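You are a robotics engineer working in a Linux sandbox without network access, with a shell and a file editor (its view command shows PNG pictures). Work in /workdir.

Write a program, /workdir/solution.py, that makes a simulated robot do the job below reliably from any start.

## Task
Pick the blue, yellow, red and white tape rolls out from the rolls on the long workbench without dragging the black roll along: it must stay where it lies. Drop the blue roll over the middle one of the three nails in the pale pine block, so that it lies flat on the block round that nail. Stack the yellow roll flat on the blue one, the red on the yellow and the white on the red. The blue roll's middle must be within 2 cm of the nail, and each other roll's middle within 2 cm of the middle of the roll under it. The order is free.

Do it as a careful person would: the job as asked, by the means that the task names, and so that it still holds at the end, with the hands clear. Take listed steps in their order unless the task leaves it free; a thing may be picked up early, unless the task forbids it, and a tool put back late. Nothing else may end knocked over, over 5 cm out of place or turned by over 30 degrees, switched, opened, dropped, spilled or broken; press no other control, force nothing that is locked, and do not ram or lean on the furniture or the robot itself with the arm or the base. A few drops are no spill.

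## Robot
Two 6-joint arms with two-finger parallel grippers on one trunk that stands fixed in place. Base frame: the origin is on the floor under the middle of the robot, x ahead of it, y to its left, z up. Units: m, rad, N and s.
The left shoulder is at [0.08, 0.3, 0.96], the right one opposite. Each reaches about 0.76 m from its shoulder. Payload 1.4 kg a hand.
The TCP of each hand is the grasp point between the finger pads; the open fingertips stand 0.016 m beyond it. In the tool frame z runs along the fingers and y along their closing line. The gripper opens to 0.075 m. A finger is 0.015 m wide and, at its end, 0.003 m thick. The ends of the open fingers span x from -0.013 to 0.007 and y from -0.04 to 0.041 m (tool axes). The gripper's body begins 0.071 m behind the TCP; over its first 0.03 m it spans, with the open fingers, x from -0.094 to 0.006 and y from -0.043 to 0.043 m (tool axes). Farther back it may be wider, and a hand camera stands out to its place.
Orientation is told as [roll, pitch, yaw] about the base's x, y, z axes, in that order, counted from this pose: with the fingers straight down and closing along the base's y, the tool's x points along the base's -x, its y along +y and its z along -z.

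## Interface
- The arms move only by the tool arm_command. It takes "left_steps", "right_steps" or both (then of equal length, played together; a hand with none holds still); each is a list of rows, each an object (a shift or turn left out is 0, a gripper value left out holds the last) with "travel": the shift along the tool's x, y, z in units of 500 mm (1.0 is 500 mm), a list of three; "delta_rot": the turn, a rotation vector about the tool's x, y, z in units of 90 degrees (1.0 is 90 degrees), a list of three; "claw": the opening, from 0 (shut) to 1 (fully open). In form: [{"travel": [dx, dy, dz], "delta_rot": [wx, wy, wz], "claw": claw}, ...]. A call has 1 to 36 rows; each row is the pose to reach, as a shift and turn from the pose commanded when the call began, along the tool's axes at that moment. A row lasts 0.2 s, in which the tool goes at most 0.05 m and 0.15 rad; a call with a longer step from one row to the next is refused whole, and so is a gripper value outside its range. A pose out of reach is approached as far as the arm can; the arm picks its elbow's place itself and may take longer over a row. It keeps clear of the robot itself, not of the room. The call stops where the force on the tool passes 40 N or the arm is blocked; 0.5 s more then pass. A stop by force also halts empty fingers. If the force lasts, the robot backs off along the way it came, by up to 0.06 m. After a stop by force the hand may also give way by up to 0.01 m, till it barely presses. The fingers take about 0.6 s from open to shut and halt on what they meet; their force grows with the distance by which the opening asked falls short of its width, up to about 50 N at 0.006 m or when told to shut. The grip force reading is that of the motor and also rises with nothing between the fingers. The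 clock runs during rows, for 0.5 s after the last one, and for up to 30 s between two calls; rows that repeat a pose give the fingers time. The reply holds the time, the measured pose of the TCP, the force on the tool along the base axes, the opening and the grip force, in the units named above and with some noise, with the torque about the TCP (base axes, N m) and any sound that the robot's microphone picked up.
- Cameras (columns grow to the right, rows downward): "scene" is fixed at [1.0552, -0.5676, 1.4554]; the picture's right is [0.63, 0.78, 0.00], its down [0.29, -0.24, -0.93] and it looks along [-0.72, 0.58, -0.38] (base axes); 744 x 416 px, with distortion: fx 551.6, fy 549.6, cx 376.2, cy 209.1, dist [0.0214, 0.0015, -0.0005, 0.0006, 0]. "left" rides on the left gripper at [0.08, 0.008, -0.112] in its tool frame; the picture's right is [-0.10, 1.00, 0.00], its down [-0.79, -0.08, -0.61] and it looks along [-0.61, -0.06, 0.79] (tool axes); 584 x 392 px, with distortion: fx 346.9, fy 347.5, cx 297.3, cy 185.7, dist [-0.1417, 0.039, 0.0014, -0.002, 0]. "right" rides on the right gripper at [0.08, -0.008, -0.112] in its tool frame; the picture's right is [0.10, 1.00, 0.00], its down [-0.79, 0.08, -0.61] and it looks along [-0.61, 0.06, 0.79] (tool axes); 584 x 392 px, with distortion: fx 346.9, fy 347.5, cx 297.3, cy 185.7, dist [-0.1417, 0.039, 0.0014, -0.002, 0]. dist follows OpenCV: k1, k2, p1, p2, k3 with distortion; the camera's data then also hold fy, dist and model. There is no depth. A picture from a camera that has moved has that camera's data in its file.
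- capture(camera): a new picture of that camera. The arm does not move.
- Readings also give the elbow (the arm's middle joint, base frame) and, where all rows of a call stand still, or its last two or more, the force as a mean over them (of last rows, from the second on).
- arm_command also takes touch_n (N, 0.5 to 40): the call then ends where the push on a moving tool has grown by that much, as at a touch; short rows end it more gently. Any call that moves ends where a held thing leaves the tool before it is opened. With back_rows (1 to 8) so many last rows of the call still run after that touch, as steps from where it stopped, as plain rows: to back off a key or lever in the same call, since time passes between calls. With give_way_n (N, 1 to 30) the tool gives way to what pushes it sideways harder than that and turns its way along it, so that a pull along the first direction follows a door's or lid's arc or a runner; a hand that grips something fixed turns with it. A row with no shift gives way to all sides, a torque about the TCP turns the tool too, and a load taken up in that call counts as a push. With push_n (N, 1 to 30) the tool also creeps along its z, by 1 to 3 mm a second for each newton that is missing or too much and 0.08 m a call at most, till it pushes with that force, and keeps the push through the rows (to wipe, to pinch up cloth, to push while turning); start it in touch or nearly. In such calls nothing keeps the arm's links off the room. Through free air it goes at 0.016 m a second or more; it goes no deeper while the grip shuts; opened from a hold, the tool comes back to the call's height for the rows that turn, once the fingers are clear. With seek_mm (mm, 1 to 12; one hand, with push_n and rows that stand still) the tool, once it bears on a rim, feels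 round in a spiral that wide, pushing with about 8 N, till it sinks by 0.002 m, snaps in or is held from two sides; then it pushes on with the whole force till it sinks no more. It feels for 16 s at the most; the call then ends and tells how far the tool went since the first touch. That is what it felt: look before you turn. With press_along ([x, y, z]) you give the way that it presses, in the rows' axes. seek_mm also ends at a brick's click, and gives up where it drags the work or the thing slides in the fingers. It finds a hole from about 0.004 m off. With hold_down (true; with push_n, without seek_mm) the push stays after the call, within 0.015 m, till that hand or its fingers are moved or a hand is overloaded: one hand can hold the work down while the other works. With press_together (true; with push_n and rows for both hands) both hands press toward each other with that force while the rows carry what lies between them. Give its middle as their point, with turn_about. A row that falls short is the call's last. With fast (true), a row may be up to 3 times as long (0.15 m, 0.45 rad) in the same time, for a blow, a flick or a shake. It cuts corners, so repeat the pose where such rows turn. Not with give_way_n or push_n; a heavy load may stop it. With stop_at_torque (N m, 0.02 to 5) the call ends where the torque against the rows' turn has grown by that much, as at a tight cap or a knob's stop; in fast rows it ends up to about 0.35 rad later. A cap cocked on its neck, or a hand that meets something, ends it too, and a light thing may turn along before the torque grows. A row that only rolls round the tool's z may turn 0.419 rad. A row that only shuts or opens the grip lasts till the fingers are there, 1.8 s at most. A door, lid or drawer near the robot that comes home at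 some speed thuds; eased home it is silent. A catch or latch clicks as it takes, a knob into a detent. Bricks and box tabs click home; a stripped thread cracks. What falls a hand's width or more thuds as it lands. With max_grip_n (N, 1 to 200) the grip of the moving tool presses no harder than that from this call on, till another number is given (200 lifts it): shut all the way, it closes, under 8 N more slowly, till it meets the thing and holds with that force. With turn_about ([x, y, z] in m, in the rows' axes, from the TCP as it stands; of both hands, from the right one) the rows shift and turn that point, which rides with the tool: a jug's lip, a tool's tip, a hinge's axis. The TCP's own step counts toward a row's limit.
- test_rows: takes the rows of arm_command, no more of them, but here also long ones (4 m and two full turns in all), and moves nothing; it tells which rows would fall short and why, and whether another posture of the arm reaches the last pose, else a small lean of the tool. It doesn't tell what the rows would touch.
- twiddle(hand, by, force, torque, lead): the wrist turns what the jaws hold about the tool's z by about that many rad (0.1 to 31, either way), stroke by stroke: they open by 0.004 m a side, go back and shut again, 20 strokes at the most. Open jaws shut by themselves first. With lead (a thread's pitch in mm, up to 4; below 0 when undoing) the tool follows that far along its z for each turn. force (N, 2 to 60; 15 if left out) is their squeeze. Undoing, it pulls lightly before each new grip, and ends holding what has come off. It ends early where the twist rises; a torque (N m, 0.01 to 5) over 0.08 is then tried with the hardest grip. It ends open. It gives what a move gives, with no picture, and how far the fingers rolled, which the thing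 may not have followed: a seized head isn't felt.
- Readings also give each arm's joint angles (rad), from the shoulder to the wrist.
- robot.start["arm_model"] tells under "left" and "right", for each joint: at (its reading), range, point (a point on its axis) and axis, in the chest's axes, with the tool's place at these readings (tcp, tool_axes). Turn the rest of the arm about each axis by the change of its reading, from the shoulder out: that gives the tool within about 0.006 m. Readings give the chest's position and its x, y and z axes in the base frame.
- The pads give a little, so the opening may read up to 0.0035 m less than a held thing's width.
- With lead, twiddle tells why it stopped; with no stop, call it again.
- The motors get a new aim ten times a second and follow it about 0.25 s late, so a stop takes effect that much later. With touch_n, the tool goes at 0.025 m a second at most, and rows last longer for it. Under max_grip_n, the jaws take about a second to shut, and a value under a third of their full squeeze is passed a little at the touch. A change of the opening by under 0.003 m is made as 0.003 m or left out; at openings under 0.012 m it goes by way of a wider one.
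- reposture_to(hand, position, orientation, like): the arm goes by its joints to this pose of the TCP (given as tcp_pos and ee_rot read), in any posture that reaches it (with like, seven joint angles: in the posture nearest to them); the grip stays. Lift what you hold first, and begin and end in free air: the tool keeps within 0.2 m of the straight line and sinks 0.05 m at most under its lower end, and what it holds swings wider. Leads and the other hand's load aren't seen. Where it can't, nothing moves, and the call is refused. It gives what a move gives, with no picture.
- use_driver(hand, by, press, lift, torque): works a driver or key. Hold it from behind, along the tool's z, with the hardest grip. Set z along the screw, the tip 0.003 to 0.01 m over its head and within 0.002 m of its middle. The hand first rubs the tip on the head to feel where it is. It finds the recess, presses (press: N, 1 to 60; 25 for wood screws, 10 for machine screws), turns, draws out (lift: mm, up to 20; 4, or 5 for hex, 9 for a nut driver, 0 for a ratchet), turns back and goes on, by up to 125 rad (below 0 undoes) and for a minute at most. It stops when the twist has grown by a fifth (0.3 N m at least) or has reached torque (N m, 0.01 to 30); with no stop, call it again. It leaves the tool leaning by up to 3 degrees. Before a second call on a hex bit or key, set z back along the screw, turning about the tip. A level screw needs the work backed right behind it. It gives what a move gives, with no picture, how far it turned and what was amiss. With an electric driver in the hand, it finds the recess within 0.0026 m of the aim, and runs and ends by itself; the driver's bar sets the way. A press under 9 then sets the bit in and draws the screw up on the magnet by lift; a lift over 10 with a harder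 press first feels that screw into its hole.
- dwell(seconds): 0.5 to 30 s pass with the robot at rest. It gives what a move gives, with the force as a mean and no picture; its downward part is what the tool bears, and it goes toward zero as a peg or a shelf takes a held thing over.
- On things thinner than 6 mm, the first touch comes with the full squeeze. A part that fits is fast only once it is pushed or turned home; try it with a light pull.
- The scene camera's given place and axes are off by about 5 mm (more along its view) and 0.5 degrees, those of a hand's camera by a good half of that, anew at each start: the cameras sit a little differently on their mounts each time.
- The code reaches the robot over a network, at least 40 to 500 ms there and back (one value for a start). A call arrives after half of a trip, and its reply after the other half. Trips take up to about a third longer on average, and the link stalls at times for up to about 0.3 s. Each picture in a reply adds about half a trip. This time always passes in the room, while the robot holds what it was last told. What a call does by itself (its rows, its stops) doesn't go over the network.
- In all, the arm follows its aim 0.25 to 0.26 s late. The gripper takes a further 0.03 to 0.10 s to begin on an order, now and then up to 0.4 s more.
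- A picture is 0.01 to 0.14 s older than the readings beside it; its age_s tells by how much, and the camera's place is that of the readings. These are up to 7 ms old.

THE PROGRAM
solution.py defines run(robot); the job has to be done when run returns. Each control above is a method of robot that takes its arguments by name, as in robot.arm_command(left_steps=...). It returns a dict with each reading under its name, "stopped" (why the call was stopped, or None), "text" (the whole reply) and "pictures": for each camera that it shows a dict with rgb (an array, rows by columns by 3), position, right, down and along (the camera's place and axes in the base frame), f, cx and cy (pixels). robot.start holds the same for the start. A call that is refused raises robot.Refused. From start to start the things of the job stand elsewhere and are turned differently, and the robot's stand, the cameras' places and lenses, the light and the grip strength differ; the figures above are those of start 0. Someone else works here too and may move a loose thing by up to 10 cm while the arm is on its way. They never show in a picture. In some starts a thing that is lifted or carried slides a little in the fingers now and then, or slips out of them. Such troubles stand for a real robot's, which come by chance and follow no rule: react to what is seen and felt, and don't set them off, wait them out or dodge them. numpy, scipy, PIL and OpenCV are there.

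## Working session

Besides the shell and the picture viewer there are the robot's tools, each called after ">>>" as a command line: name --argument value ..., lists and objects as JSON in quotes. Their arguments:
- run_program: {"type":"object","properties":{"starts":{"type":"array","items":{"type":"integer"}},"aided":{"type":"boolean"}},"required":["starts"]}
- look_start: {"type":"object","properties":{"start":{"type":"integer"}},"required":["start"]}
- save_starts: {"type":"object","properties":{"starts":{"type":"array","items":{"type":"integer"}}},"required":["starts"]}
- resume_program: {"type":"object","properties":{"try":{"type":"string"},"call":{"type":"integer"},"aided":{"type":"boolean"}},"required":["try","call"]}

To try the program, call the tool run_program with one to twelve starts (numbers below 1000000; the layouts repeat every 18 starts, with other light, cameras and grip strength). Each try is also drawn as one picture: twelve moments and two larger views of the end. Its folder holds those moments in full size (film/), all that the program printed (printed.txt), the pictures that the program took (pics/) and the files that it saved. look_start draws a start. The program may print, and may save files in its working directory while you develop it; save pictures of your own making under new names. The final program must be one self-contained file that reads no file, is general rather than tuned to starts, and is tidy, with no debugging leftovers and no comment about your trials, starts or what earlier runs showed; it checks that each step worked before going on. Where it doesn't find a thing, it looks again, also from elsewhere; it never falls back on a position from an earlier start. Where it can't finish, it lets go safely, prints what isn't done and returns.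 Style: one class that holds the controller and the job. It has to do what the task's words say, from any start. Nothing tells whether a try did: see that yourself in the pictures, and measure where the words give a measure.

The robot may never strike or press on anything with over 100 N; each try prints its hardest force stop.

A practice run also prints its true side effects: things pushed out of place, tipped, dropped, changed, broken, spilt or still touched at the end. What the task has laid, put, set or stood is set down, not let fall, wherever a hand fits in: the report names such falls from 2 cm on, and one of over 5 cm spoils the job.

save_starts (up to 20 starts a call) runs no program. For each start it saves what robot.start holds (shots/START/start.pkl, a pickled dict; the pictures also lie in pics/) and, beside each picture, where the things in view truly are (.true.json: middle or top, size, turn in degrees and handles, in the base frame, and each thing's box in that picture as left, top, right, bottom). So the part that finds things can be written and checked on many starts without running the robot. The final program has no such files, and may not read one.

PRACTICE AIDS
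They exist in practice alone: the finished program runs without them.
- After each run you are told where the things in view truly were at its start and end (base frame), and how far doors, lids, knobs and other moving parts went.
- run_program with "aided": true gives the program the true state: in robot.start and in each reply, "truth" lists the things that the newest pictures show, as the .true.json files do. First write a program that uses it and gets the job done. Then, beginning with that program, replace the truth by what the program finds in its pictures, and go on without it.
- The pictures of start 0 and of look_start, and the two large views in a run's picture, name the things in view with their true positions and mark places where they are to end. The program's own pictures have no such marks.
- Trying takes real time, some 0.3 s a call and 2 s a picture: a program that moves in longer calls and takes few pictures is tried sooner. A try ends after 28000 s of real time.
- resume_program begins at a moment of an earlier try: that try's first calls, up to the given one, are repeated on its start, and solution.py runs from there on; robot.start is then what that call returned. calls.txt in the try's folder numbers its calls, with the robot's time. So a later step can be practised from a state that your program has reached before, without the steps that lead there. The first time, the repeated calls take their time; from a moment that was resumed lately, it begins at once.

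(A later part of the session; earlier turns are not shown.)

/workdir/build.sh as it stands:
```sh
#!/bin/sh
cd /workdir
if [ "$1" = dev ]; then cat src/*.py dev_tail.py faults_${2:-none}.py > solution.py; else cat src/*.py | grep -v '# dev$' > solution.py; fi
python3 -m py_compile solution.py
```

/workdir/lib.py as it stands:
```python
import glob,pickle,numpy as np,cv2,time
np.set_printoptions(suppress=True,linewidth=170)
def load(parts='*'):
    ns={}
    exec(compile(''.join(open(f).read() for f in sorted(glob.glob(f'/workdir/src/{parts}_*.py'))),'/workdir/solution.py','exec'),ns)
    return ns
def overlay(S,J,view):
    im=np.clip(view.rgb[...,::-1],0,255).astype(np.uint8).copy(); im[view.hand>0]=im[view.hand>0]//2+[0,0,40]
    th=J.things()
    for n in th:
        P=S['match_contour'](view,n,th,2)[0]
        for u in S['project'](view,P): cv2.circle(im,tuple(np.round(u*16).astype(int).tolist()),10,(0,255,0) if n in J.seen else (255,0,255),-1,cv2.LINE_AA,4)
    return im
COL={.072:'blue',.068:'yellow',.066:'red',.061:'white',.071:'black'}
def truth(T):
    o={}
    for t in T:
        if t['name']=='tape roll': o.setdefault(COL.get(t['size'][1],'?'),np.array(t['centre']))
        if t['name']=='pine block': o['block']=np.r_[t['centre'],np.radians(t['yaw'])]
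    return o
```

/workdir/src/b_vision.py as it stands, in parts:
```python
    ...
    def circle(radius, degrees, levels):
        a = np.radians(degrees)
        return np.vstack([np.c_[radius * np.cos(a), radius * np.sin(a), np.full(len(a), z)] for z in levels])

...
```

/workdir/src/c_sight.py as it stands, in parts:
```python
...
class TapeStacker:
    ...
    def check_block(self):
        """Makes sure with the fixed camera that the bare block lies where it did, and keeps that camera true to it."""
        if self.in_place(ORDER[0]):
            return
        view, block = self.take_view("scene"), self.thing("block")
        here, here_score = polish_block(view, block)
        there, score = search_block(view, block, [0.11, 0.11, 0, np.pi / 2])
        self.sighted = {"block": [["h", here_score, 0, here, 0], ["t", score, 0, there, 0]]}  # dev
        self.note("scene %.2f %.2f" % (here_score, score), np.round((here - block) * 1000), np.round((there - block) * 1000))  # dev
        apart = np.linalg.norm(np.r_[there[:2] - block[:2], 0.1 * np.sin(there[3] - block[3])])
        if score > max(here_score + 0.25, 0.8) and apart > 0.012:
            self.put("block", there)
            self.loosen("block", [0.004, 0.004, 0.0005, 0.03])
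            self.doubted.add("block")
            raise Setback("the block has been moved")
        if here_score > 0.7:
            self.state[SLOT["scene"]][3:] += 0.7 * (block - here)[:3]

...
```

```bash
cd /workdir && awk '/^def polish_block/,/^def search_bench_edge/' src/b_vision.py; awk '/^def search_block/,/^def polish_block/' src/b_vision.py | head -40; sed -n 1,24p src/c_sight.py; sed -n 102,123p src/c_sight.py; cat runs/039_start829705/pics/017_scene.json
```

```text
def polish_block(view, block):
    """Climbs from a rough pose of the block to the nearest best one."""
    ray = unit(block[:3] - view.eye)
    moves = np.r_[np.diag([1, 1, 1, 10]), [np.r_[ray * 1.5, 0]], [np.r_[unit(ray * [1, 1, 0]) * 1.5, 0]]]
    start, score = block, block_score(view, block)
    for step in (0.004, 0.002, 0.002, 0.001, 0.001):
        for move in np.r_[moves, -moves]:
            trial = block + step * move
            trial_score = block_score(view, trial) if abs(trial[2] - start[2]) < 0.008 else -1
            if trial_score > score:
                block, score = trial, trial_score
    return block, score


def search_bench_edge(view):
def search_block(view, guess, spread):
    """The block's best pose within the spread of the guess, and its score."""
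    step = 0.002
    rim = int(NAIL_PITCH / step) + 1
    xs, ys, zs, yaws = (g + span(s, d) for g, s, d in zip(guess, spread, (step, step, 0.007, 0.035)))
    wide = [np.arange(-rim, len(a) + rim) * step + a[0] for a in (xs, ys)]
    shifts = np.round(NAIL_PITCH / step * np.c_[np.cos(yaws), np.sin(yaws)]).astype(int)
    chosen = [guess]
    for z in zs:
        nails = nail_scores(view, grid(*wide, [z + BLOCK[2] / 2])).reshape(len(wide[0]), -1).astype(np.float32)
        nails += cv2.dilate(nails, np.ones((2, 2), np.uint8))
        sums = np.array([sum(nails[rim + s * i:rim + s * i + len(xs), rim + s * j:rim + s * j + len(ys)]
                             for s in (-1, 0, 1)) for i, j in shifts])
        for _ in range(min(40, 6 + sums.size // 4000)):
            k, i, j = np.unravel_index(sums.argmax(), sums.shape)
            chosen.append(np.array([xs[i], ys[j], z, yaws[k]]))
            sums[max(k - 2, 0):k + 3, max(i - 3, 0):i + 4, max(j - 3, 0):j + 4] = -9
    chosen.sort(key=lambda block: -block_score(view, block))
    return max((polish_block(view, block) for block in chosen[:3]), key=lambda found: found[1])


def polish_block(view, block):

# ---------------------------------------------------------------------------------- the robot and its job

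class TapeStacker:
    def __init__(self, robot):
        self.robot = robot
        self.reading = robot.start
        self.base, self.aim, self.given_mount, self.mount, self.mount_views = {}, {}, {}, {}, {}
        self.state, self.cov = np.zeros(STATE_SIZE), np.eye(STATE_SIZE)
        for hand in HANDS:
            joints = robot.start["arm_model"][hand]["point"]
            self.base[hand] = np.r_[joints[0][:2], joints[1][2]] + robot.start["chest position"]
            place, axes = self.aim[hand] = self.read_pose(hand)
            view = make_view(robot.start["pictures"][hand])
            self.given_mount[hand] = self.mount[hand] = (axes.T @ (view.eye - place), axes.T @ view.axes)
            self.mount_views[hand] = []
            self.loosen(hand, [0.04] * 3 + [0.007] * 3)
        self.loosen("scene", [0.009] * 3 + [0.008] * 3)
        self.known, self.doubted, self.unproven = set(), set(), set()
        self.last_view, self.wood = {}, {}
        self.edge, self.edge_lines = np.array([0.42, 0.0]), []
        self.held = self.active = self.view = None
        self.attempts, self.alarms, self.studied = [], 0, False

    def take_view(self, camera):
        view = make_view(self.robot.capture(camera=camera)["pictures"][camera])
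        if camera in HANDS:
            opening = self.reading[camera + "_opening"]
            if opening > FULL_OPEN - 0.001 and len(self.mount_views[camera]) < 3:
                mount, quality = fit_mount(self.mount_views[camera] + [view], self.given_mount[camera])
                if quality > 0.55:
                    self.mount[camera] = mount
                    self.mount_views[camera].append(view)
            view.hand = hand_mask(view, self.mount[camera], opening, 2 if self.mount_views[camera] else 12)
            last_eye, last_axes = self.last_view.get(camera, (view.eye, view.axes))
            way = min(np.linalg.norm(view.eye - last_eye) / 0.12, 1.0)
            swing = min(np.linalg.norm(turn_vector(view.axes @ last_axes.T)), 1.2)
            self.drift(camera, DRIFT @ [1, way, swing])
            self.last_view[camera] = view.eye, view.axes
        self.aim_view(view, camera)
        tint, count = bench_tint(view)
        if camera not in self.wood or (count > 400 and view.eye[2] > BENCH_Z + 0.08):
            self.wood[camera] = tint
        view.colours = colour_maps(view, self.wood[camera])
        return view

{"position": [0.105, 1.5437, 1.4301], "right": [-0.9724, -0.2334, 0.0], "down": [-0.0527, 0.2197, -0.9741], "along": [0.2274, -0.9472, -0.2259], "f": 551.6, "cx": 376.2, "cy": 209.1, "fy": 549.6, "dist": [0.0214, 0.0015, -0.0005, 0.0006, 0], "model": "radial", "age_s": 0.028}
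```

```bash
cd /workdir && cat > t_mirage.py <<'E'
from lib import *
import json,sys
S=load('[ab]')
d='runs/039_start829705/pics/'
true=np.array([0.566,-0.114,0.96,np.radians(-126)])
off=np.zeros(3);tiles=[]
for f in sorted(glob.glob(d+'*_scene.png'))[1:]:
    p=json.load(open(f[:-3]+'json'));p['rgb']=cv2.imread(f)[...,::-1].copy()
    v=S['make_view'](p);v.colours=S['colour_maps'](v,S['bench_tint'](v)[0])
    here,hs=S['polish_block'](v,true);there,ts=S['search_block'](v,true,[.11,.11,0,np.pi/2])
    print(f[-13:],'%.2f %.2f'%(hs,ts),np.round((here-true)*1e3),np.round((there-true)*1e3))
    im=cv2.resize(p['rgb'][150:290,270:450,::-1],None,fx=3,fy=3)
    for b,c in ((here,(0,255,0)),(there,(255,0,255))):
        R=S['turn'](S['UP']*b[3]);C=b[:3]+(S['grid']([-1,1],[-1,1],[-1,1])*S['BLOCK']/2)@R.T
        for u in S['project'](v,C): cv2.circle(im,tuple(np.round((u-[270,150]+.5)*3).astype(int).tolist()),3,c,-1)
    tiles.append(im)
cv2.imwrite('pics/mirage.png',np.vstack([np.hstack(tiles[i:i+3]) for i in (0,3)]))
E
python3 t_mirage.py; awk '/^def block_score/,/^def search_block/' src/b_vision.py; sed -n 201,248p src/c_sight.py
```

```text
003_scene.png 0.85 0.90 [  5.  19.   6. -20.] [  -21.    78.     6. -1060.]
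017_scene.png 0.43 1.00 [ 8. -3. -5. 60.] [  -16.    75.     5. -1155.]
027_scene.png 0.66 1.00 [ 7. 10.  3. -0.] [ 65.  21.   4. 945.]
037_scene.png 0.25 0.85 [ -1. -15.  -6.  20.] [  -16.   112.     5. -1435.]
044_scene.png 0.46 1.11 [10.  5.  3. 20.] [ 54.  93.   2. 945.]
050_scene.png 0.40 0.69 [  2.   5.  -1. -20.] [ 55.  35.  -8. 910.]
067_scene.png 0.86 0.95 [  7.  10.   4. -20.] [  29.  -65.   -1. 1470.]
072_scene.png -0.05 1.05 [4. 5. 4. 0.] [ 110.  -52.   -1. 1005.]
076_scene.png 0.21 0.87 [  4.  21.   6. -70.] [111. -73.   2. 980.]
091_scene.png 0.87 0.88 [  4.  14.   2. -60.] [  4.  13.   2. -75.]
101_scene.png 0.28 0.95 [-7. -6.  0. -0.] [ 53. -29.   5. 560.]
110_scene.png 0.48 0.90 [  2. -12.  -5.  80.] [  -6.   21.    2. -300.]
117_scene.png 0.22 0.87 [ 2. 14.  1. 40.] [  10.   93.   -1. 1375.]
126_scene.png 0.56 0.96 [  6.  -7.  -7. 100.] [   3.    2.   -1. -230.]
133_scene.png 0.24 0.74 [-5. -8. -3. 40.] [   8.   97.   -2. 1400.]
147_scene.png 1.20 1.22 [  8.   9.   3. -20.] [14. -8. -2.  0.]
151_scene.png 0.28 0.68 [-3. -1.  3. 20.] [ 112.  -14.    7. 1030.]
166_scene.png 1.07 1.09 [ 6. 19.  7. 10.] [  9.   4.   2. -15.]
181_scene.png 1.22 1.23 [ 6. 17.  8. 10.] [14. -8.  1.  0.]
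def block_score(view, block):
    edges = edge_scores(view, *block_edges(block, view.eye))
    return nail_scores(view, nail_feet(block)).mean() + edges.sum() / max(len(edges), 1)


def search_block(view, guess, spread):
    def observe(self, view, camera, name, seek):
        """Finds one thing in the view and updates the filter; tells whether it was found.

        A roll that a search of the whole bench turns up with a poor fit counts only once another view agrees.
        """
        share, is_roll, held = self.visible_share(view, name), name != "block", self.holds(name)
        unproven = name in self.unproven
        seek = seek and (share > 0.35 or unproven or name not in self.known - self.doubted)
        faint, fair, good = (0.4, 0.5 if held else 0.62, 0.7) if is_roll else (0.25, 0.4, 0.55)
        scopes = {"unmoved": share > 0.25, "expected": share > 0.25,
                  "nearby": is_roll and not held and share > 0.4 and not unproven,
                  "anywhere": seek, "tilted": is_roll and seek and name in self.known, "slid": held and share > 0.5}
        before = best = self.state, self.cov, self.known
        best_quality, best_scope = 0, None

        def go_back(to):
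            self.state, self.cov, self.known = (part.copy() for part in to)
            self.aim_view(view, camera)

        for scope in filter(scopes.get, scopes):
            afresh, wide = scope not in ("unmoved", "expected"), scope in ("anywhere", "tilted")
            go_back(before)
            for pose, score in self.spot(view, camera, name, scope):
                self.sighted.setdefault(name, []).append([scope[0], round(score, 2), round(share, 2), pose, None])  # dev
                if score < ((0.22 if is_roll else 1) if afresh else 0.1 + 0.3 * share):
                    continue
                go_back(before)
                if afresh:
                    self.put(name, pose, 0.1 if held or np.linalg.norm(pose[3:]) > 0.1 else 0.004)
                quality = self.fit(view, camera, name, pose[:3])
                self.sighted[name][-1][-1] = quality  # dev
                if afresh:
                    sound = quality > max(fair, best_quality + 0.15 * (scope != best_scope))
                    sound = sound and self.telling(view, name, wide)
                else:
                    sound = quality > max(fair if unproven else faint, best_quality + 0.04)
                    sound = sound and (is_roll or block_score(view, self.thing(name)) > (1 if unproven else share / 2))
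                if sound:
                    best, best_quality, best_scope = (self.state, self.cov, self.known), quality, scope
            if best_quality > (good if scope == "unmoved" or seek or held else fair - 0.04):
                break
        go_back(best)
        if is_roll and best_scope in ("anywhere", "tilted") and best_quality < 0.82:
            self.unproven.add(name)
        elif best_scope:
            self.unproven.discard(name)
        return best_quality > 0 and name not in self.unproven
```

View /workdir/pics/mirage.png

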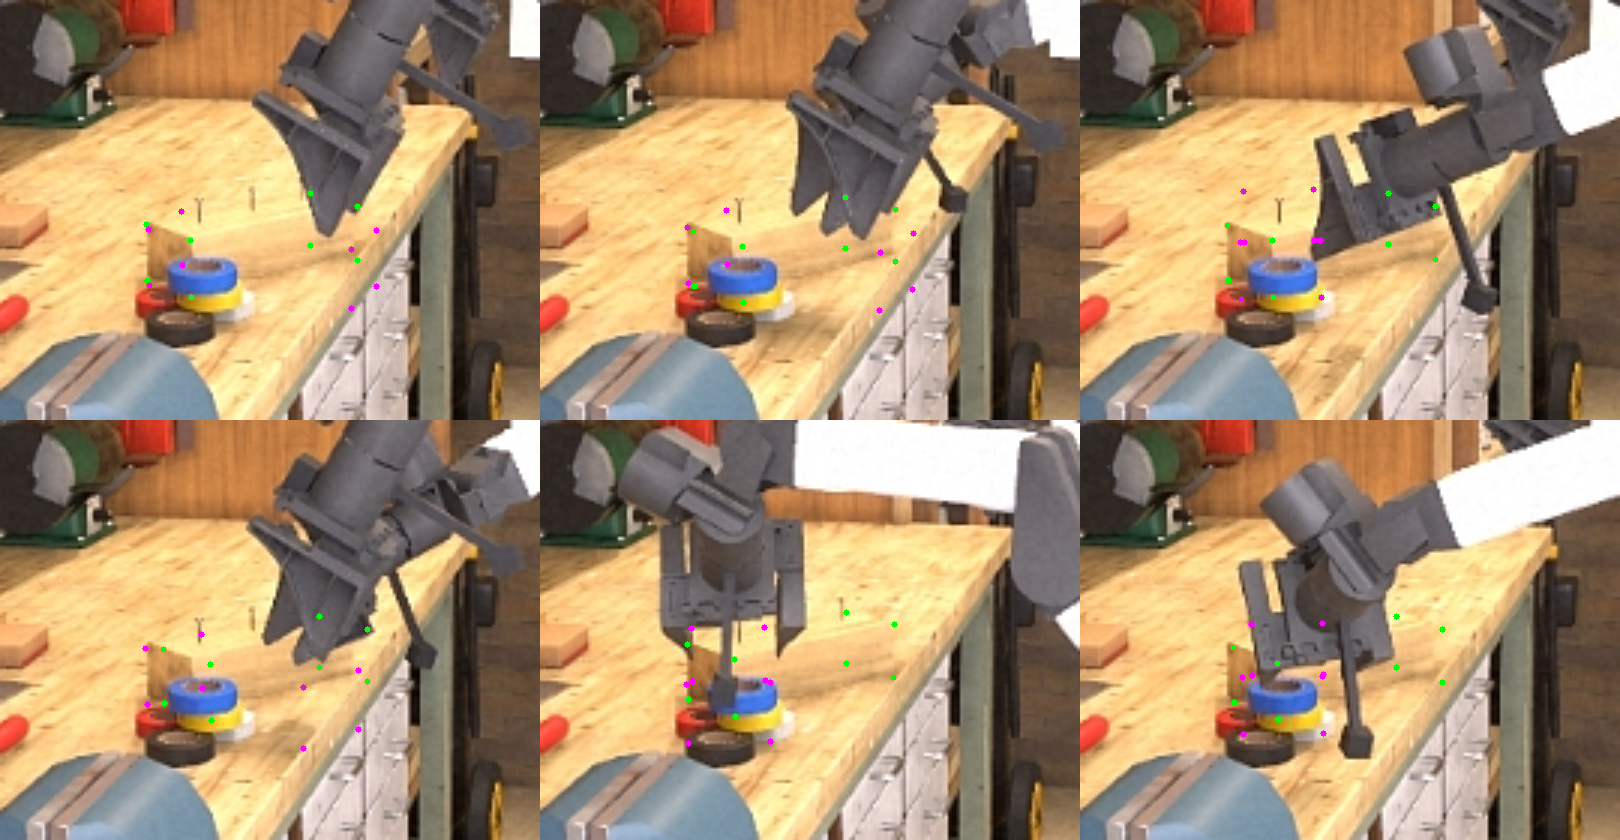

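```bash
cd /workdir && cat > t_mirage2.py <<'E'
from lib import *
import json,sys
from multiprocessing import Pool
S=load('[ab]')
B={0:(.565,-.11,-45),1:(.56,-.012,-177),2:(.604,-.116,-148),3:(.552,.032,9),4:(.558,-.062,126),5:(.617,-.111,-83),6:(.561,-.061,-9),7:(.565,-.11,131),8:(.561,-.01,32),9:(.553,-.12,-6),10:(.558,.033,-117),11:(.559,-.011,-75),12:(.562,-.111,119),13:(.566,-.114,-126),14:(.554,.028,-33),15:(.563,-.063,-51),16:(.612,-.161,-123),17:(.555,-.111,-15)}
def one(d):
    cv2.setNumThreads(1)
    b=B[int(d.split('start')[-1])%18];true=np.array([b[0],b[1],.96,np.radians(b[2])]);out=[]
    for k,f in enumerate(sorted(glob.glob(d+'/pics/*_scene.png'))[1:5]):
        p=json.load(open(f[:-3]+'json'));p['rgb']=cv2.imread(f)[...,::-1].copy()
        v=S['make_view'](p);v.colours=S['colour_maps'](v,S['bench_tint'](v)[0])
        there,ts=S['search_block'](v,true,[.11,.11,0,np.pi/2]);here,hs=S['polish_block'](v,true)
        apart=np.linalg.norm(np.r_[there[:2]-true[:2],.1*np.sin(there[3]-true[3])])
        out.append((hs,ts,apart))
    return d[5:],np.linalg.norm(v.eye-true[:3]),out
if __name__=='__main__':
    R=Pool(4).map(one,[d for p in ('025','026','027','038','039') for d in sorted(glob.glob(f'runs/{p}_*'))])
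    pickle.dump(R,open('/tmp/mir.pkl','wb'))
    for d,dist,out in sorted(R,key=lambda r:r[1]):
        if dist>1.0 or any(a>.03 for _,_,a in out): print(d,'%.2f'%dist,' '.join('%.2f/%.2f%s'%(h,t,'*' if a>.03 else ' ') for h,t,a in out))
    print(len(R),np.percentile([r[1] for r in R],[0,25,50,75,90,100]))
E
timeout 550 python3 t_mirage2.py
```

```text
026_start453951 0.79 0.71/0.38* 0.64/0.38* 0.65/0.55*
026_start198488 0.94 1.30/1.34* 1.42/1.43* 1.50/1.49 
026_start311999 0.99 1.41/1.41  1.36/1.37  0.88/1.03*
039_start489022 1.04 0.18/1.46  0.15/1.29* 0.33/1.36 
025_start502 1.05 0.24/1.59  0.17/1.52  0.23/1.56*
027_start596155 1.21 1.65/1.65  1.67/1.68  0.05/1.27 
027_start898553 1.29 0.41/1.70  0.35/1.70  0.22/0.77* 0.56/0.75*
039_start693401 1.35 1.35/1.33  1.28/1.27  0.80/1.07*
039_start711250 1.39 1.43/1.44  1.25/1.29  1.09/1.09 
039_start829705 1.78 0.85/0.90* 0.43/1.00* 0.66/1.00* 0.25/0.85*
54 [0.73565053 0.82097804 0.85395295 0.93639282 1.04865303 1.78367158]
```

```bash
cd /workdir && cp -r src old/src_039 && python3 - <<'E'
p='src/c_sight.py';s=open(p).read()
def rep(a,b):
    global s
    assert s.count(a)==1,a
    s=s.replace(a,b)
rep('''        """Makes sure with the fixed camera that the bare block lies where it did, and keeps that camera true to it."""
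''','''        """Makes sure with the fixed camera that the bare block lies where it did, and keeps that camera true to it.

        The farther off that camera is, and the more moves it has reported, the more clearly it has to show one.
        """
''')
rep('''        if score > max(here_score + 0.25, 0.8) and apart > 0.012:
''','''        needed = np.interp(np.linalg.norm(block[:3] - view.eye), [1.1, 1.4], [0.8, 1.15]) + 0.2 * self.block_moves
        if score > max(here_score + 0.25, needed) and apart > 0.012:
            self.block_moves += 1
''')
rep('''self.attempts, self.alarms, self.studied = [], 0, False''','''self.attempts, self.alarms, self.block_moves, self.studied = [], 0, 0, False''')
open(p,'w').write(s)
E
./build.sh; ls runs/039_start553386/pics | grep png | tail -32 | tr '\n' ' '; python3 - <<'E'
import glob,cv2,numpy as np
F=sorted(glob.glob('/workdir/runs/039_start553386/pics/*.png'))[-30:-6]
ims=[]
for f in F:
    im=cv2.resize(cv2.imread(f)[:230],(438,172),interpolation=cv2.INTER_AREA);cv2.putText(im,f.split('/')[-1][:5],(3,168),0,.6,(0,255,255),2);ims.append(im)
cv2.imwrite('/workdir/pics/white_553386.png',np.vstack([np.hstack(ims[i:i+4]) for i in range(0,24,4)]))
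E
```

```text
125_left.png 128_left.png 130_left.png 135_left.png 137_left.png 139_left.png 143_left.png 147_left.png 152_left.png 154_left.png 156_left.png 158_left.png 164_left.png 166_left.png 169_left.png 171_left.png 173_left.png 176_left.png 180_right.png 182_right.png 185_right.png 189_right.png 193_left.png 195_left.png 198_left.png 200_left.png 205_left.png 207_left.png 209_left.png 211_left.png 217_left.png 220_right.png 
```

View /workdir/pics/white_553386.png

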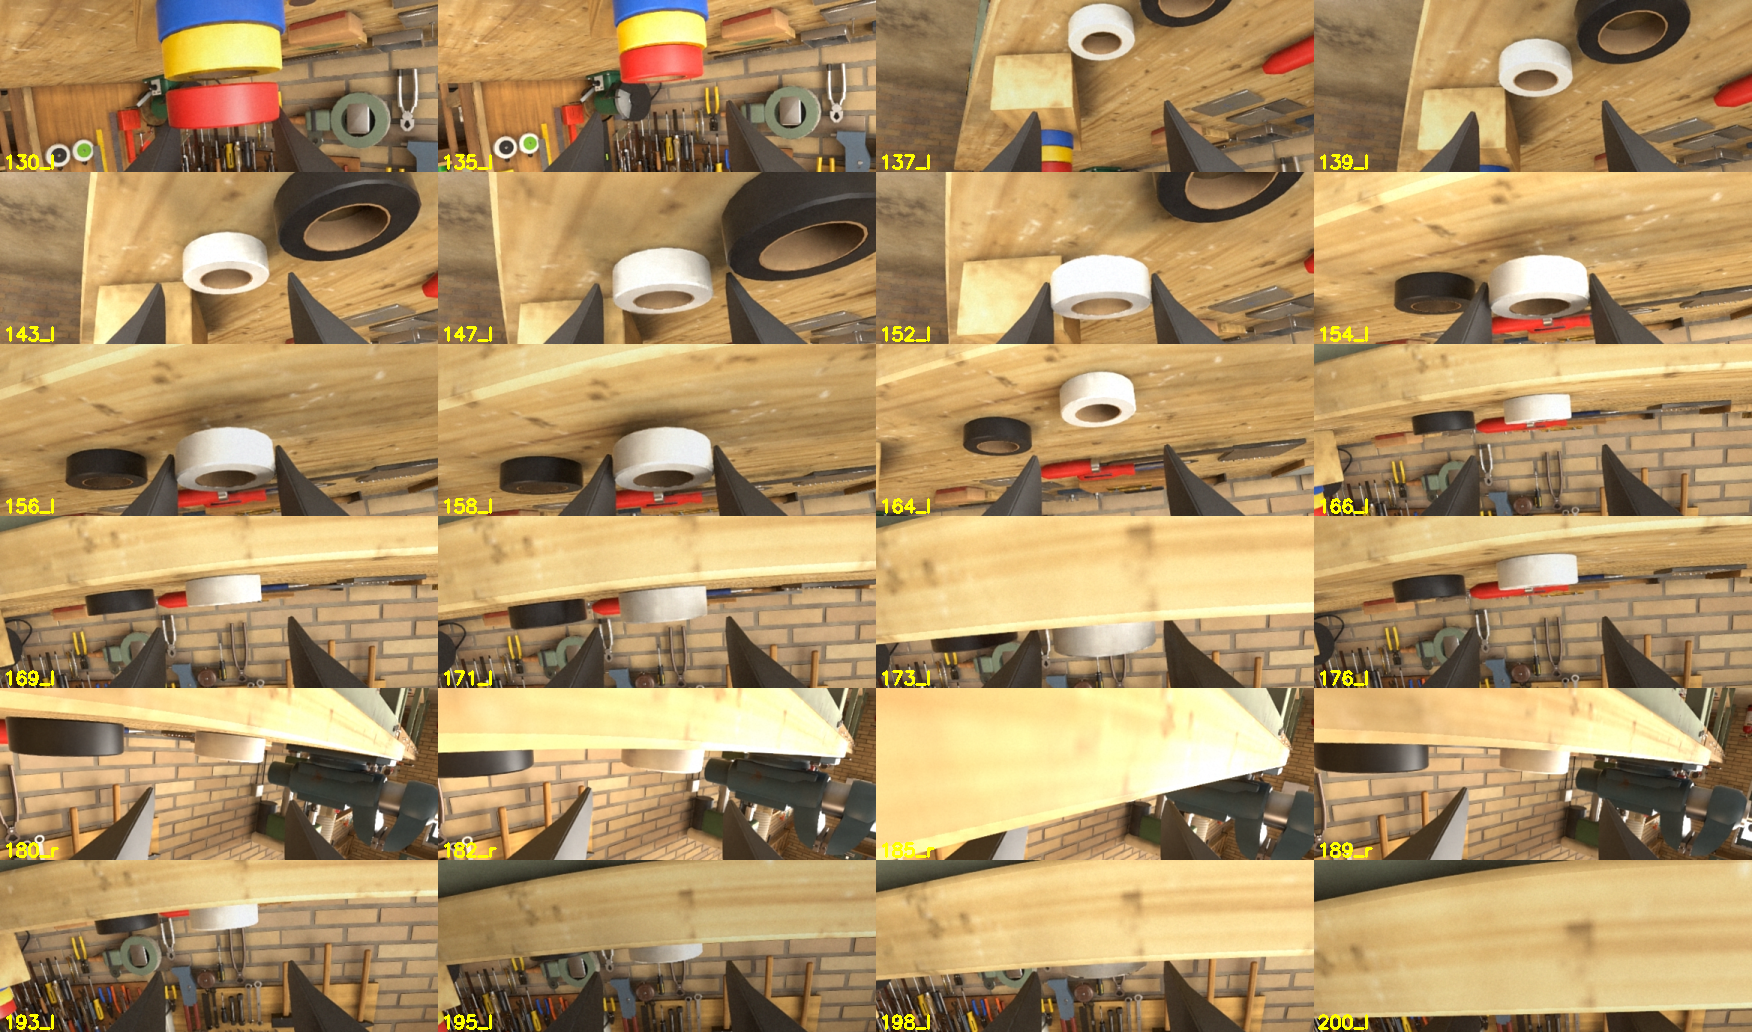

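```bash
cd /workdir && md5sum solution.py old/solution_final_038.py && diff old/solution_final_038.py solution.py; wc -l solution.py; grep -n "def ease" -A60 src/e_job.py
```

```text
9bf4a444e6410bd5392d7ff4d0d9ee4a  solution.py
dd53055cb9427f7c7bfc7bb787e0fcb5  old/solution_final_038.py
679c679
<         self.attempts, self.alarms, self.studied = [], 0, False
---
>         self.attempts, self.alarms, self.block_moves, self.studied = [], 0, 0, False
964c964,967
<         """Makes sure with the fixed camera that the bare block lies where it did, and keeps that camera true to it."""
---
>         """Makes sure with the fixed camera that the bare block lies where it did, and keeps that camera true to it.
> 
>         The farther off that camera is, and the more moves it has reported, the more clearly it has to show one.
>         """
971c974,976
<         if score > max(here_score + 0.25, 0.8) and apart > 0.012:
---
>         needed = np.interp(np.linalg.norm(block[:3] - view.eye), [1.1, 1.4], [0.8, 1.15]) + 0.2 * self.block_moves
>         if score > max(here_score + 0.25, needed) and apart > 0.012:
>             self.block_moves += 1
1520 solution.py
56:    def ease(self, hand, places, axes, obstacles, rise):
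57-        """How well (1: with room to spare, 0: just) the hand can grip or let go at these poses."""
58-        room = [(clearances(HAND_SHAPE, places - back * axes[..., 2], axes, obstacles) / HAND_SHAPE[:, 4]).min(-1)
59-                for back in (0, 0.025, 0.055, STAND_OFF)]
60-        slack = [self.slack(hand, places + UP * up, axes) / 0.022 for up in (0, rise)]
61-        sight = 0.5 + 0.5 * ramp((places + axes @ self.mount[hand][0])[..., 2] - BENCH_Z, -0.005, 0.01)
62-        return np.minimum.reduce(room + slack + [sight])
63-
64-    def grips(self, roll, obstacles, rise=LIFT):
65-        """For each hand and lean, the ease of the best grip of a roll that lies so, and its heading."""
66-        leans, swerves = np.meshgrid(LEANS, SWERVES, indexing="ij")
67-        eases, headings = [], []
68-        for hand in HANDS:
69-            heading = self.azimuth(hand, roll) + swerves
70-            ease = self.ease(hand, *grip_poses(roll, heading, leans), obstacles, rise) - 0.1 * np.abs(swerves)
71-            eases.append(ease.max(1))
72-            headings.append(heading[0, ease.argmax(1)])
73-        return np.array(eases), np.array(headings)
74-
75-    def seat(self, name):
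76-        """Where a roll of the stack belongs, and how far above that it has to pass to get there."""
77-        level = ORDER.index(name)
78-        nail = nail_feet(self.thing("block"))[1]
79-        under = self.thing(ORDER[level - 1]) if level and self.in_place(ORDER[level - 1]) else None
80-        middle = nail + UP * (level + 0.5) * ROLL_H if under is None else under[:3] + UP * ROLL_H
81-        return np.r_[middle, 0, 0], max(NAIL_H - level * ROLL_H, 0) + 0.012
82-
83-    def in_place(self, name):
84-        """Whether this roll, and each one under it, lies flat where it belongs."""
85-        level, roll = ORDER.index(name), self.thing(name)
86-        if name not in self.known or self.holds(name) or (level and not self.in_place(ORDER[level - 1])):
87-            return False
88-        off = roll - self.seat(name)[0]
89-        return np.linalg.norm(off[:2]) < 0.013 and abs(off[2]) < 0.006 and np.linalg.norm(off[3:]) < 0.12
90-
91-    def free_spots(self, name, middle, spread):
92-        """Places for this roll along a stretch of the bench's edge, with nothing else close by."""
93-        xs, ys = grid([0.06, 0.09], middle + span(spread, 0.03)).T
94-        spots = np.c_[self.edge[0] + self.edge[1] * ys + xs, ys, np.full(len(ys), BENCH_Z + ROLL_H / 2), 0 * ys, 0 * ys]
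95-        rooms = [distance_to(spots[:, :3], *item) for item in self.obstacles(name).items() if item[0] != "bench"]
96-        return spots[np.min(rooms, 0) >= RADIUS[name] + 0.02]
97-
98-    def plan(self, name, aside=False):
99-        """The best next transfer of a roll: onto the stack if that is easy, else to a spot from where it is."""
100-        obstacles = self.things(name)
101-        picks, headings = self.grips(self.thing(name), obstacles)
102-        picks -= 0.1 * np.abs(LEANS - 0.75)
103-        for earlier in self.attempts:
104-            if earlier.name == name:
105-                picks[HANDS.index(earlier.hand)] -= 0.1 * ramp(np.abs(LEANS - earlier.lean), 0.15, 0)
106-        seat, rise = self.seat(name)
107-        puts = self.grips(seat, obstacles, rise)[0]
108-
109-        def transfer(ends, spot, later):
110-            costs = risk(picks) + risk(ends)
111-            i, j = np.unravel_index(costs.argmin(), costs.shape)
112-            return SimpleNamespace(name=name, hand=HANDS[i], lean=LEANS[j], heading=headings[i, j], spot=spot,
113-                                   ease=min(picks[i, j], ends[i, j]), cost=costs[i, j] + later)
114-
115-        options = [] if aside else [transfer(puts, None, 0)]
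116-        if aside or options[0].cost > risk(picks.max()) + RELAY_COST:
```

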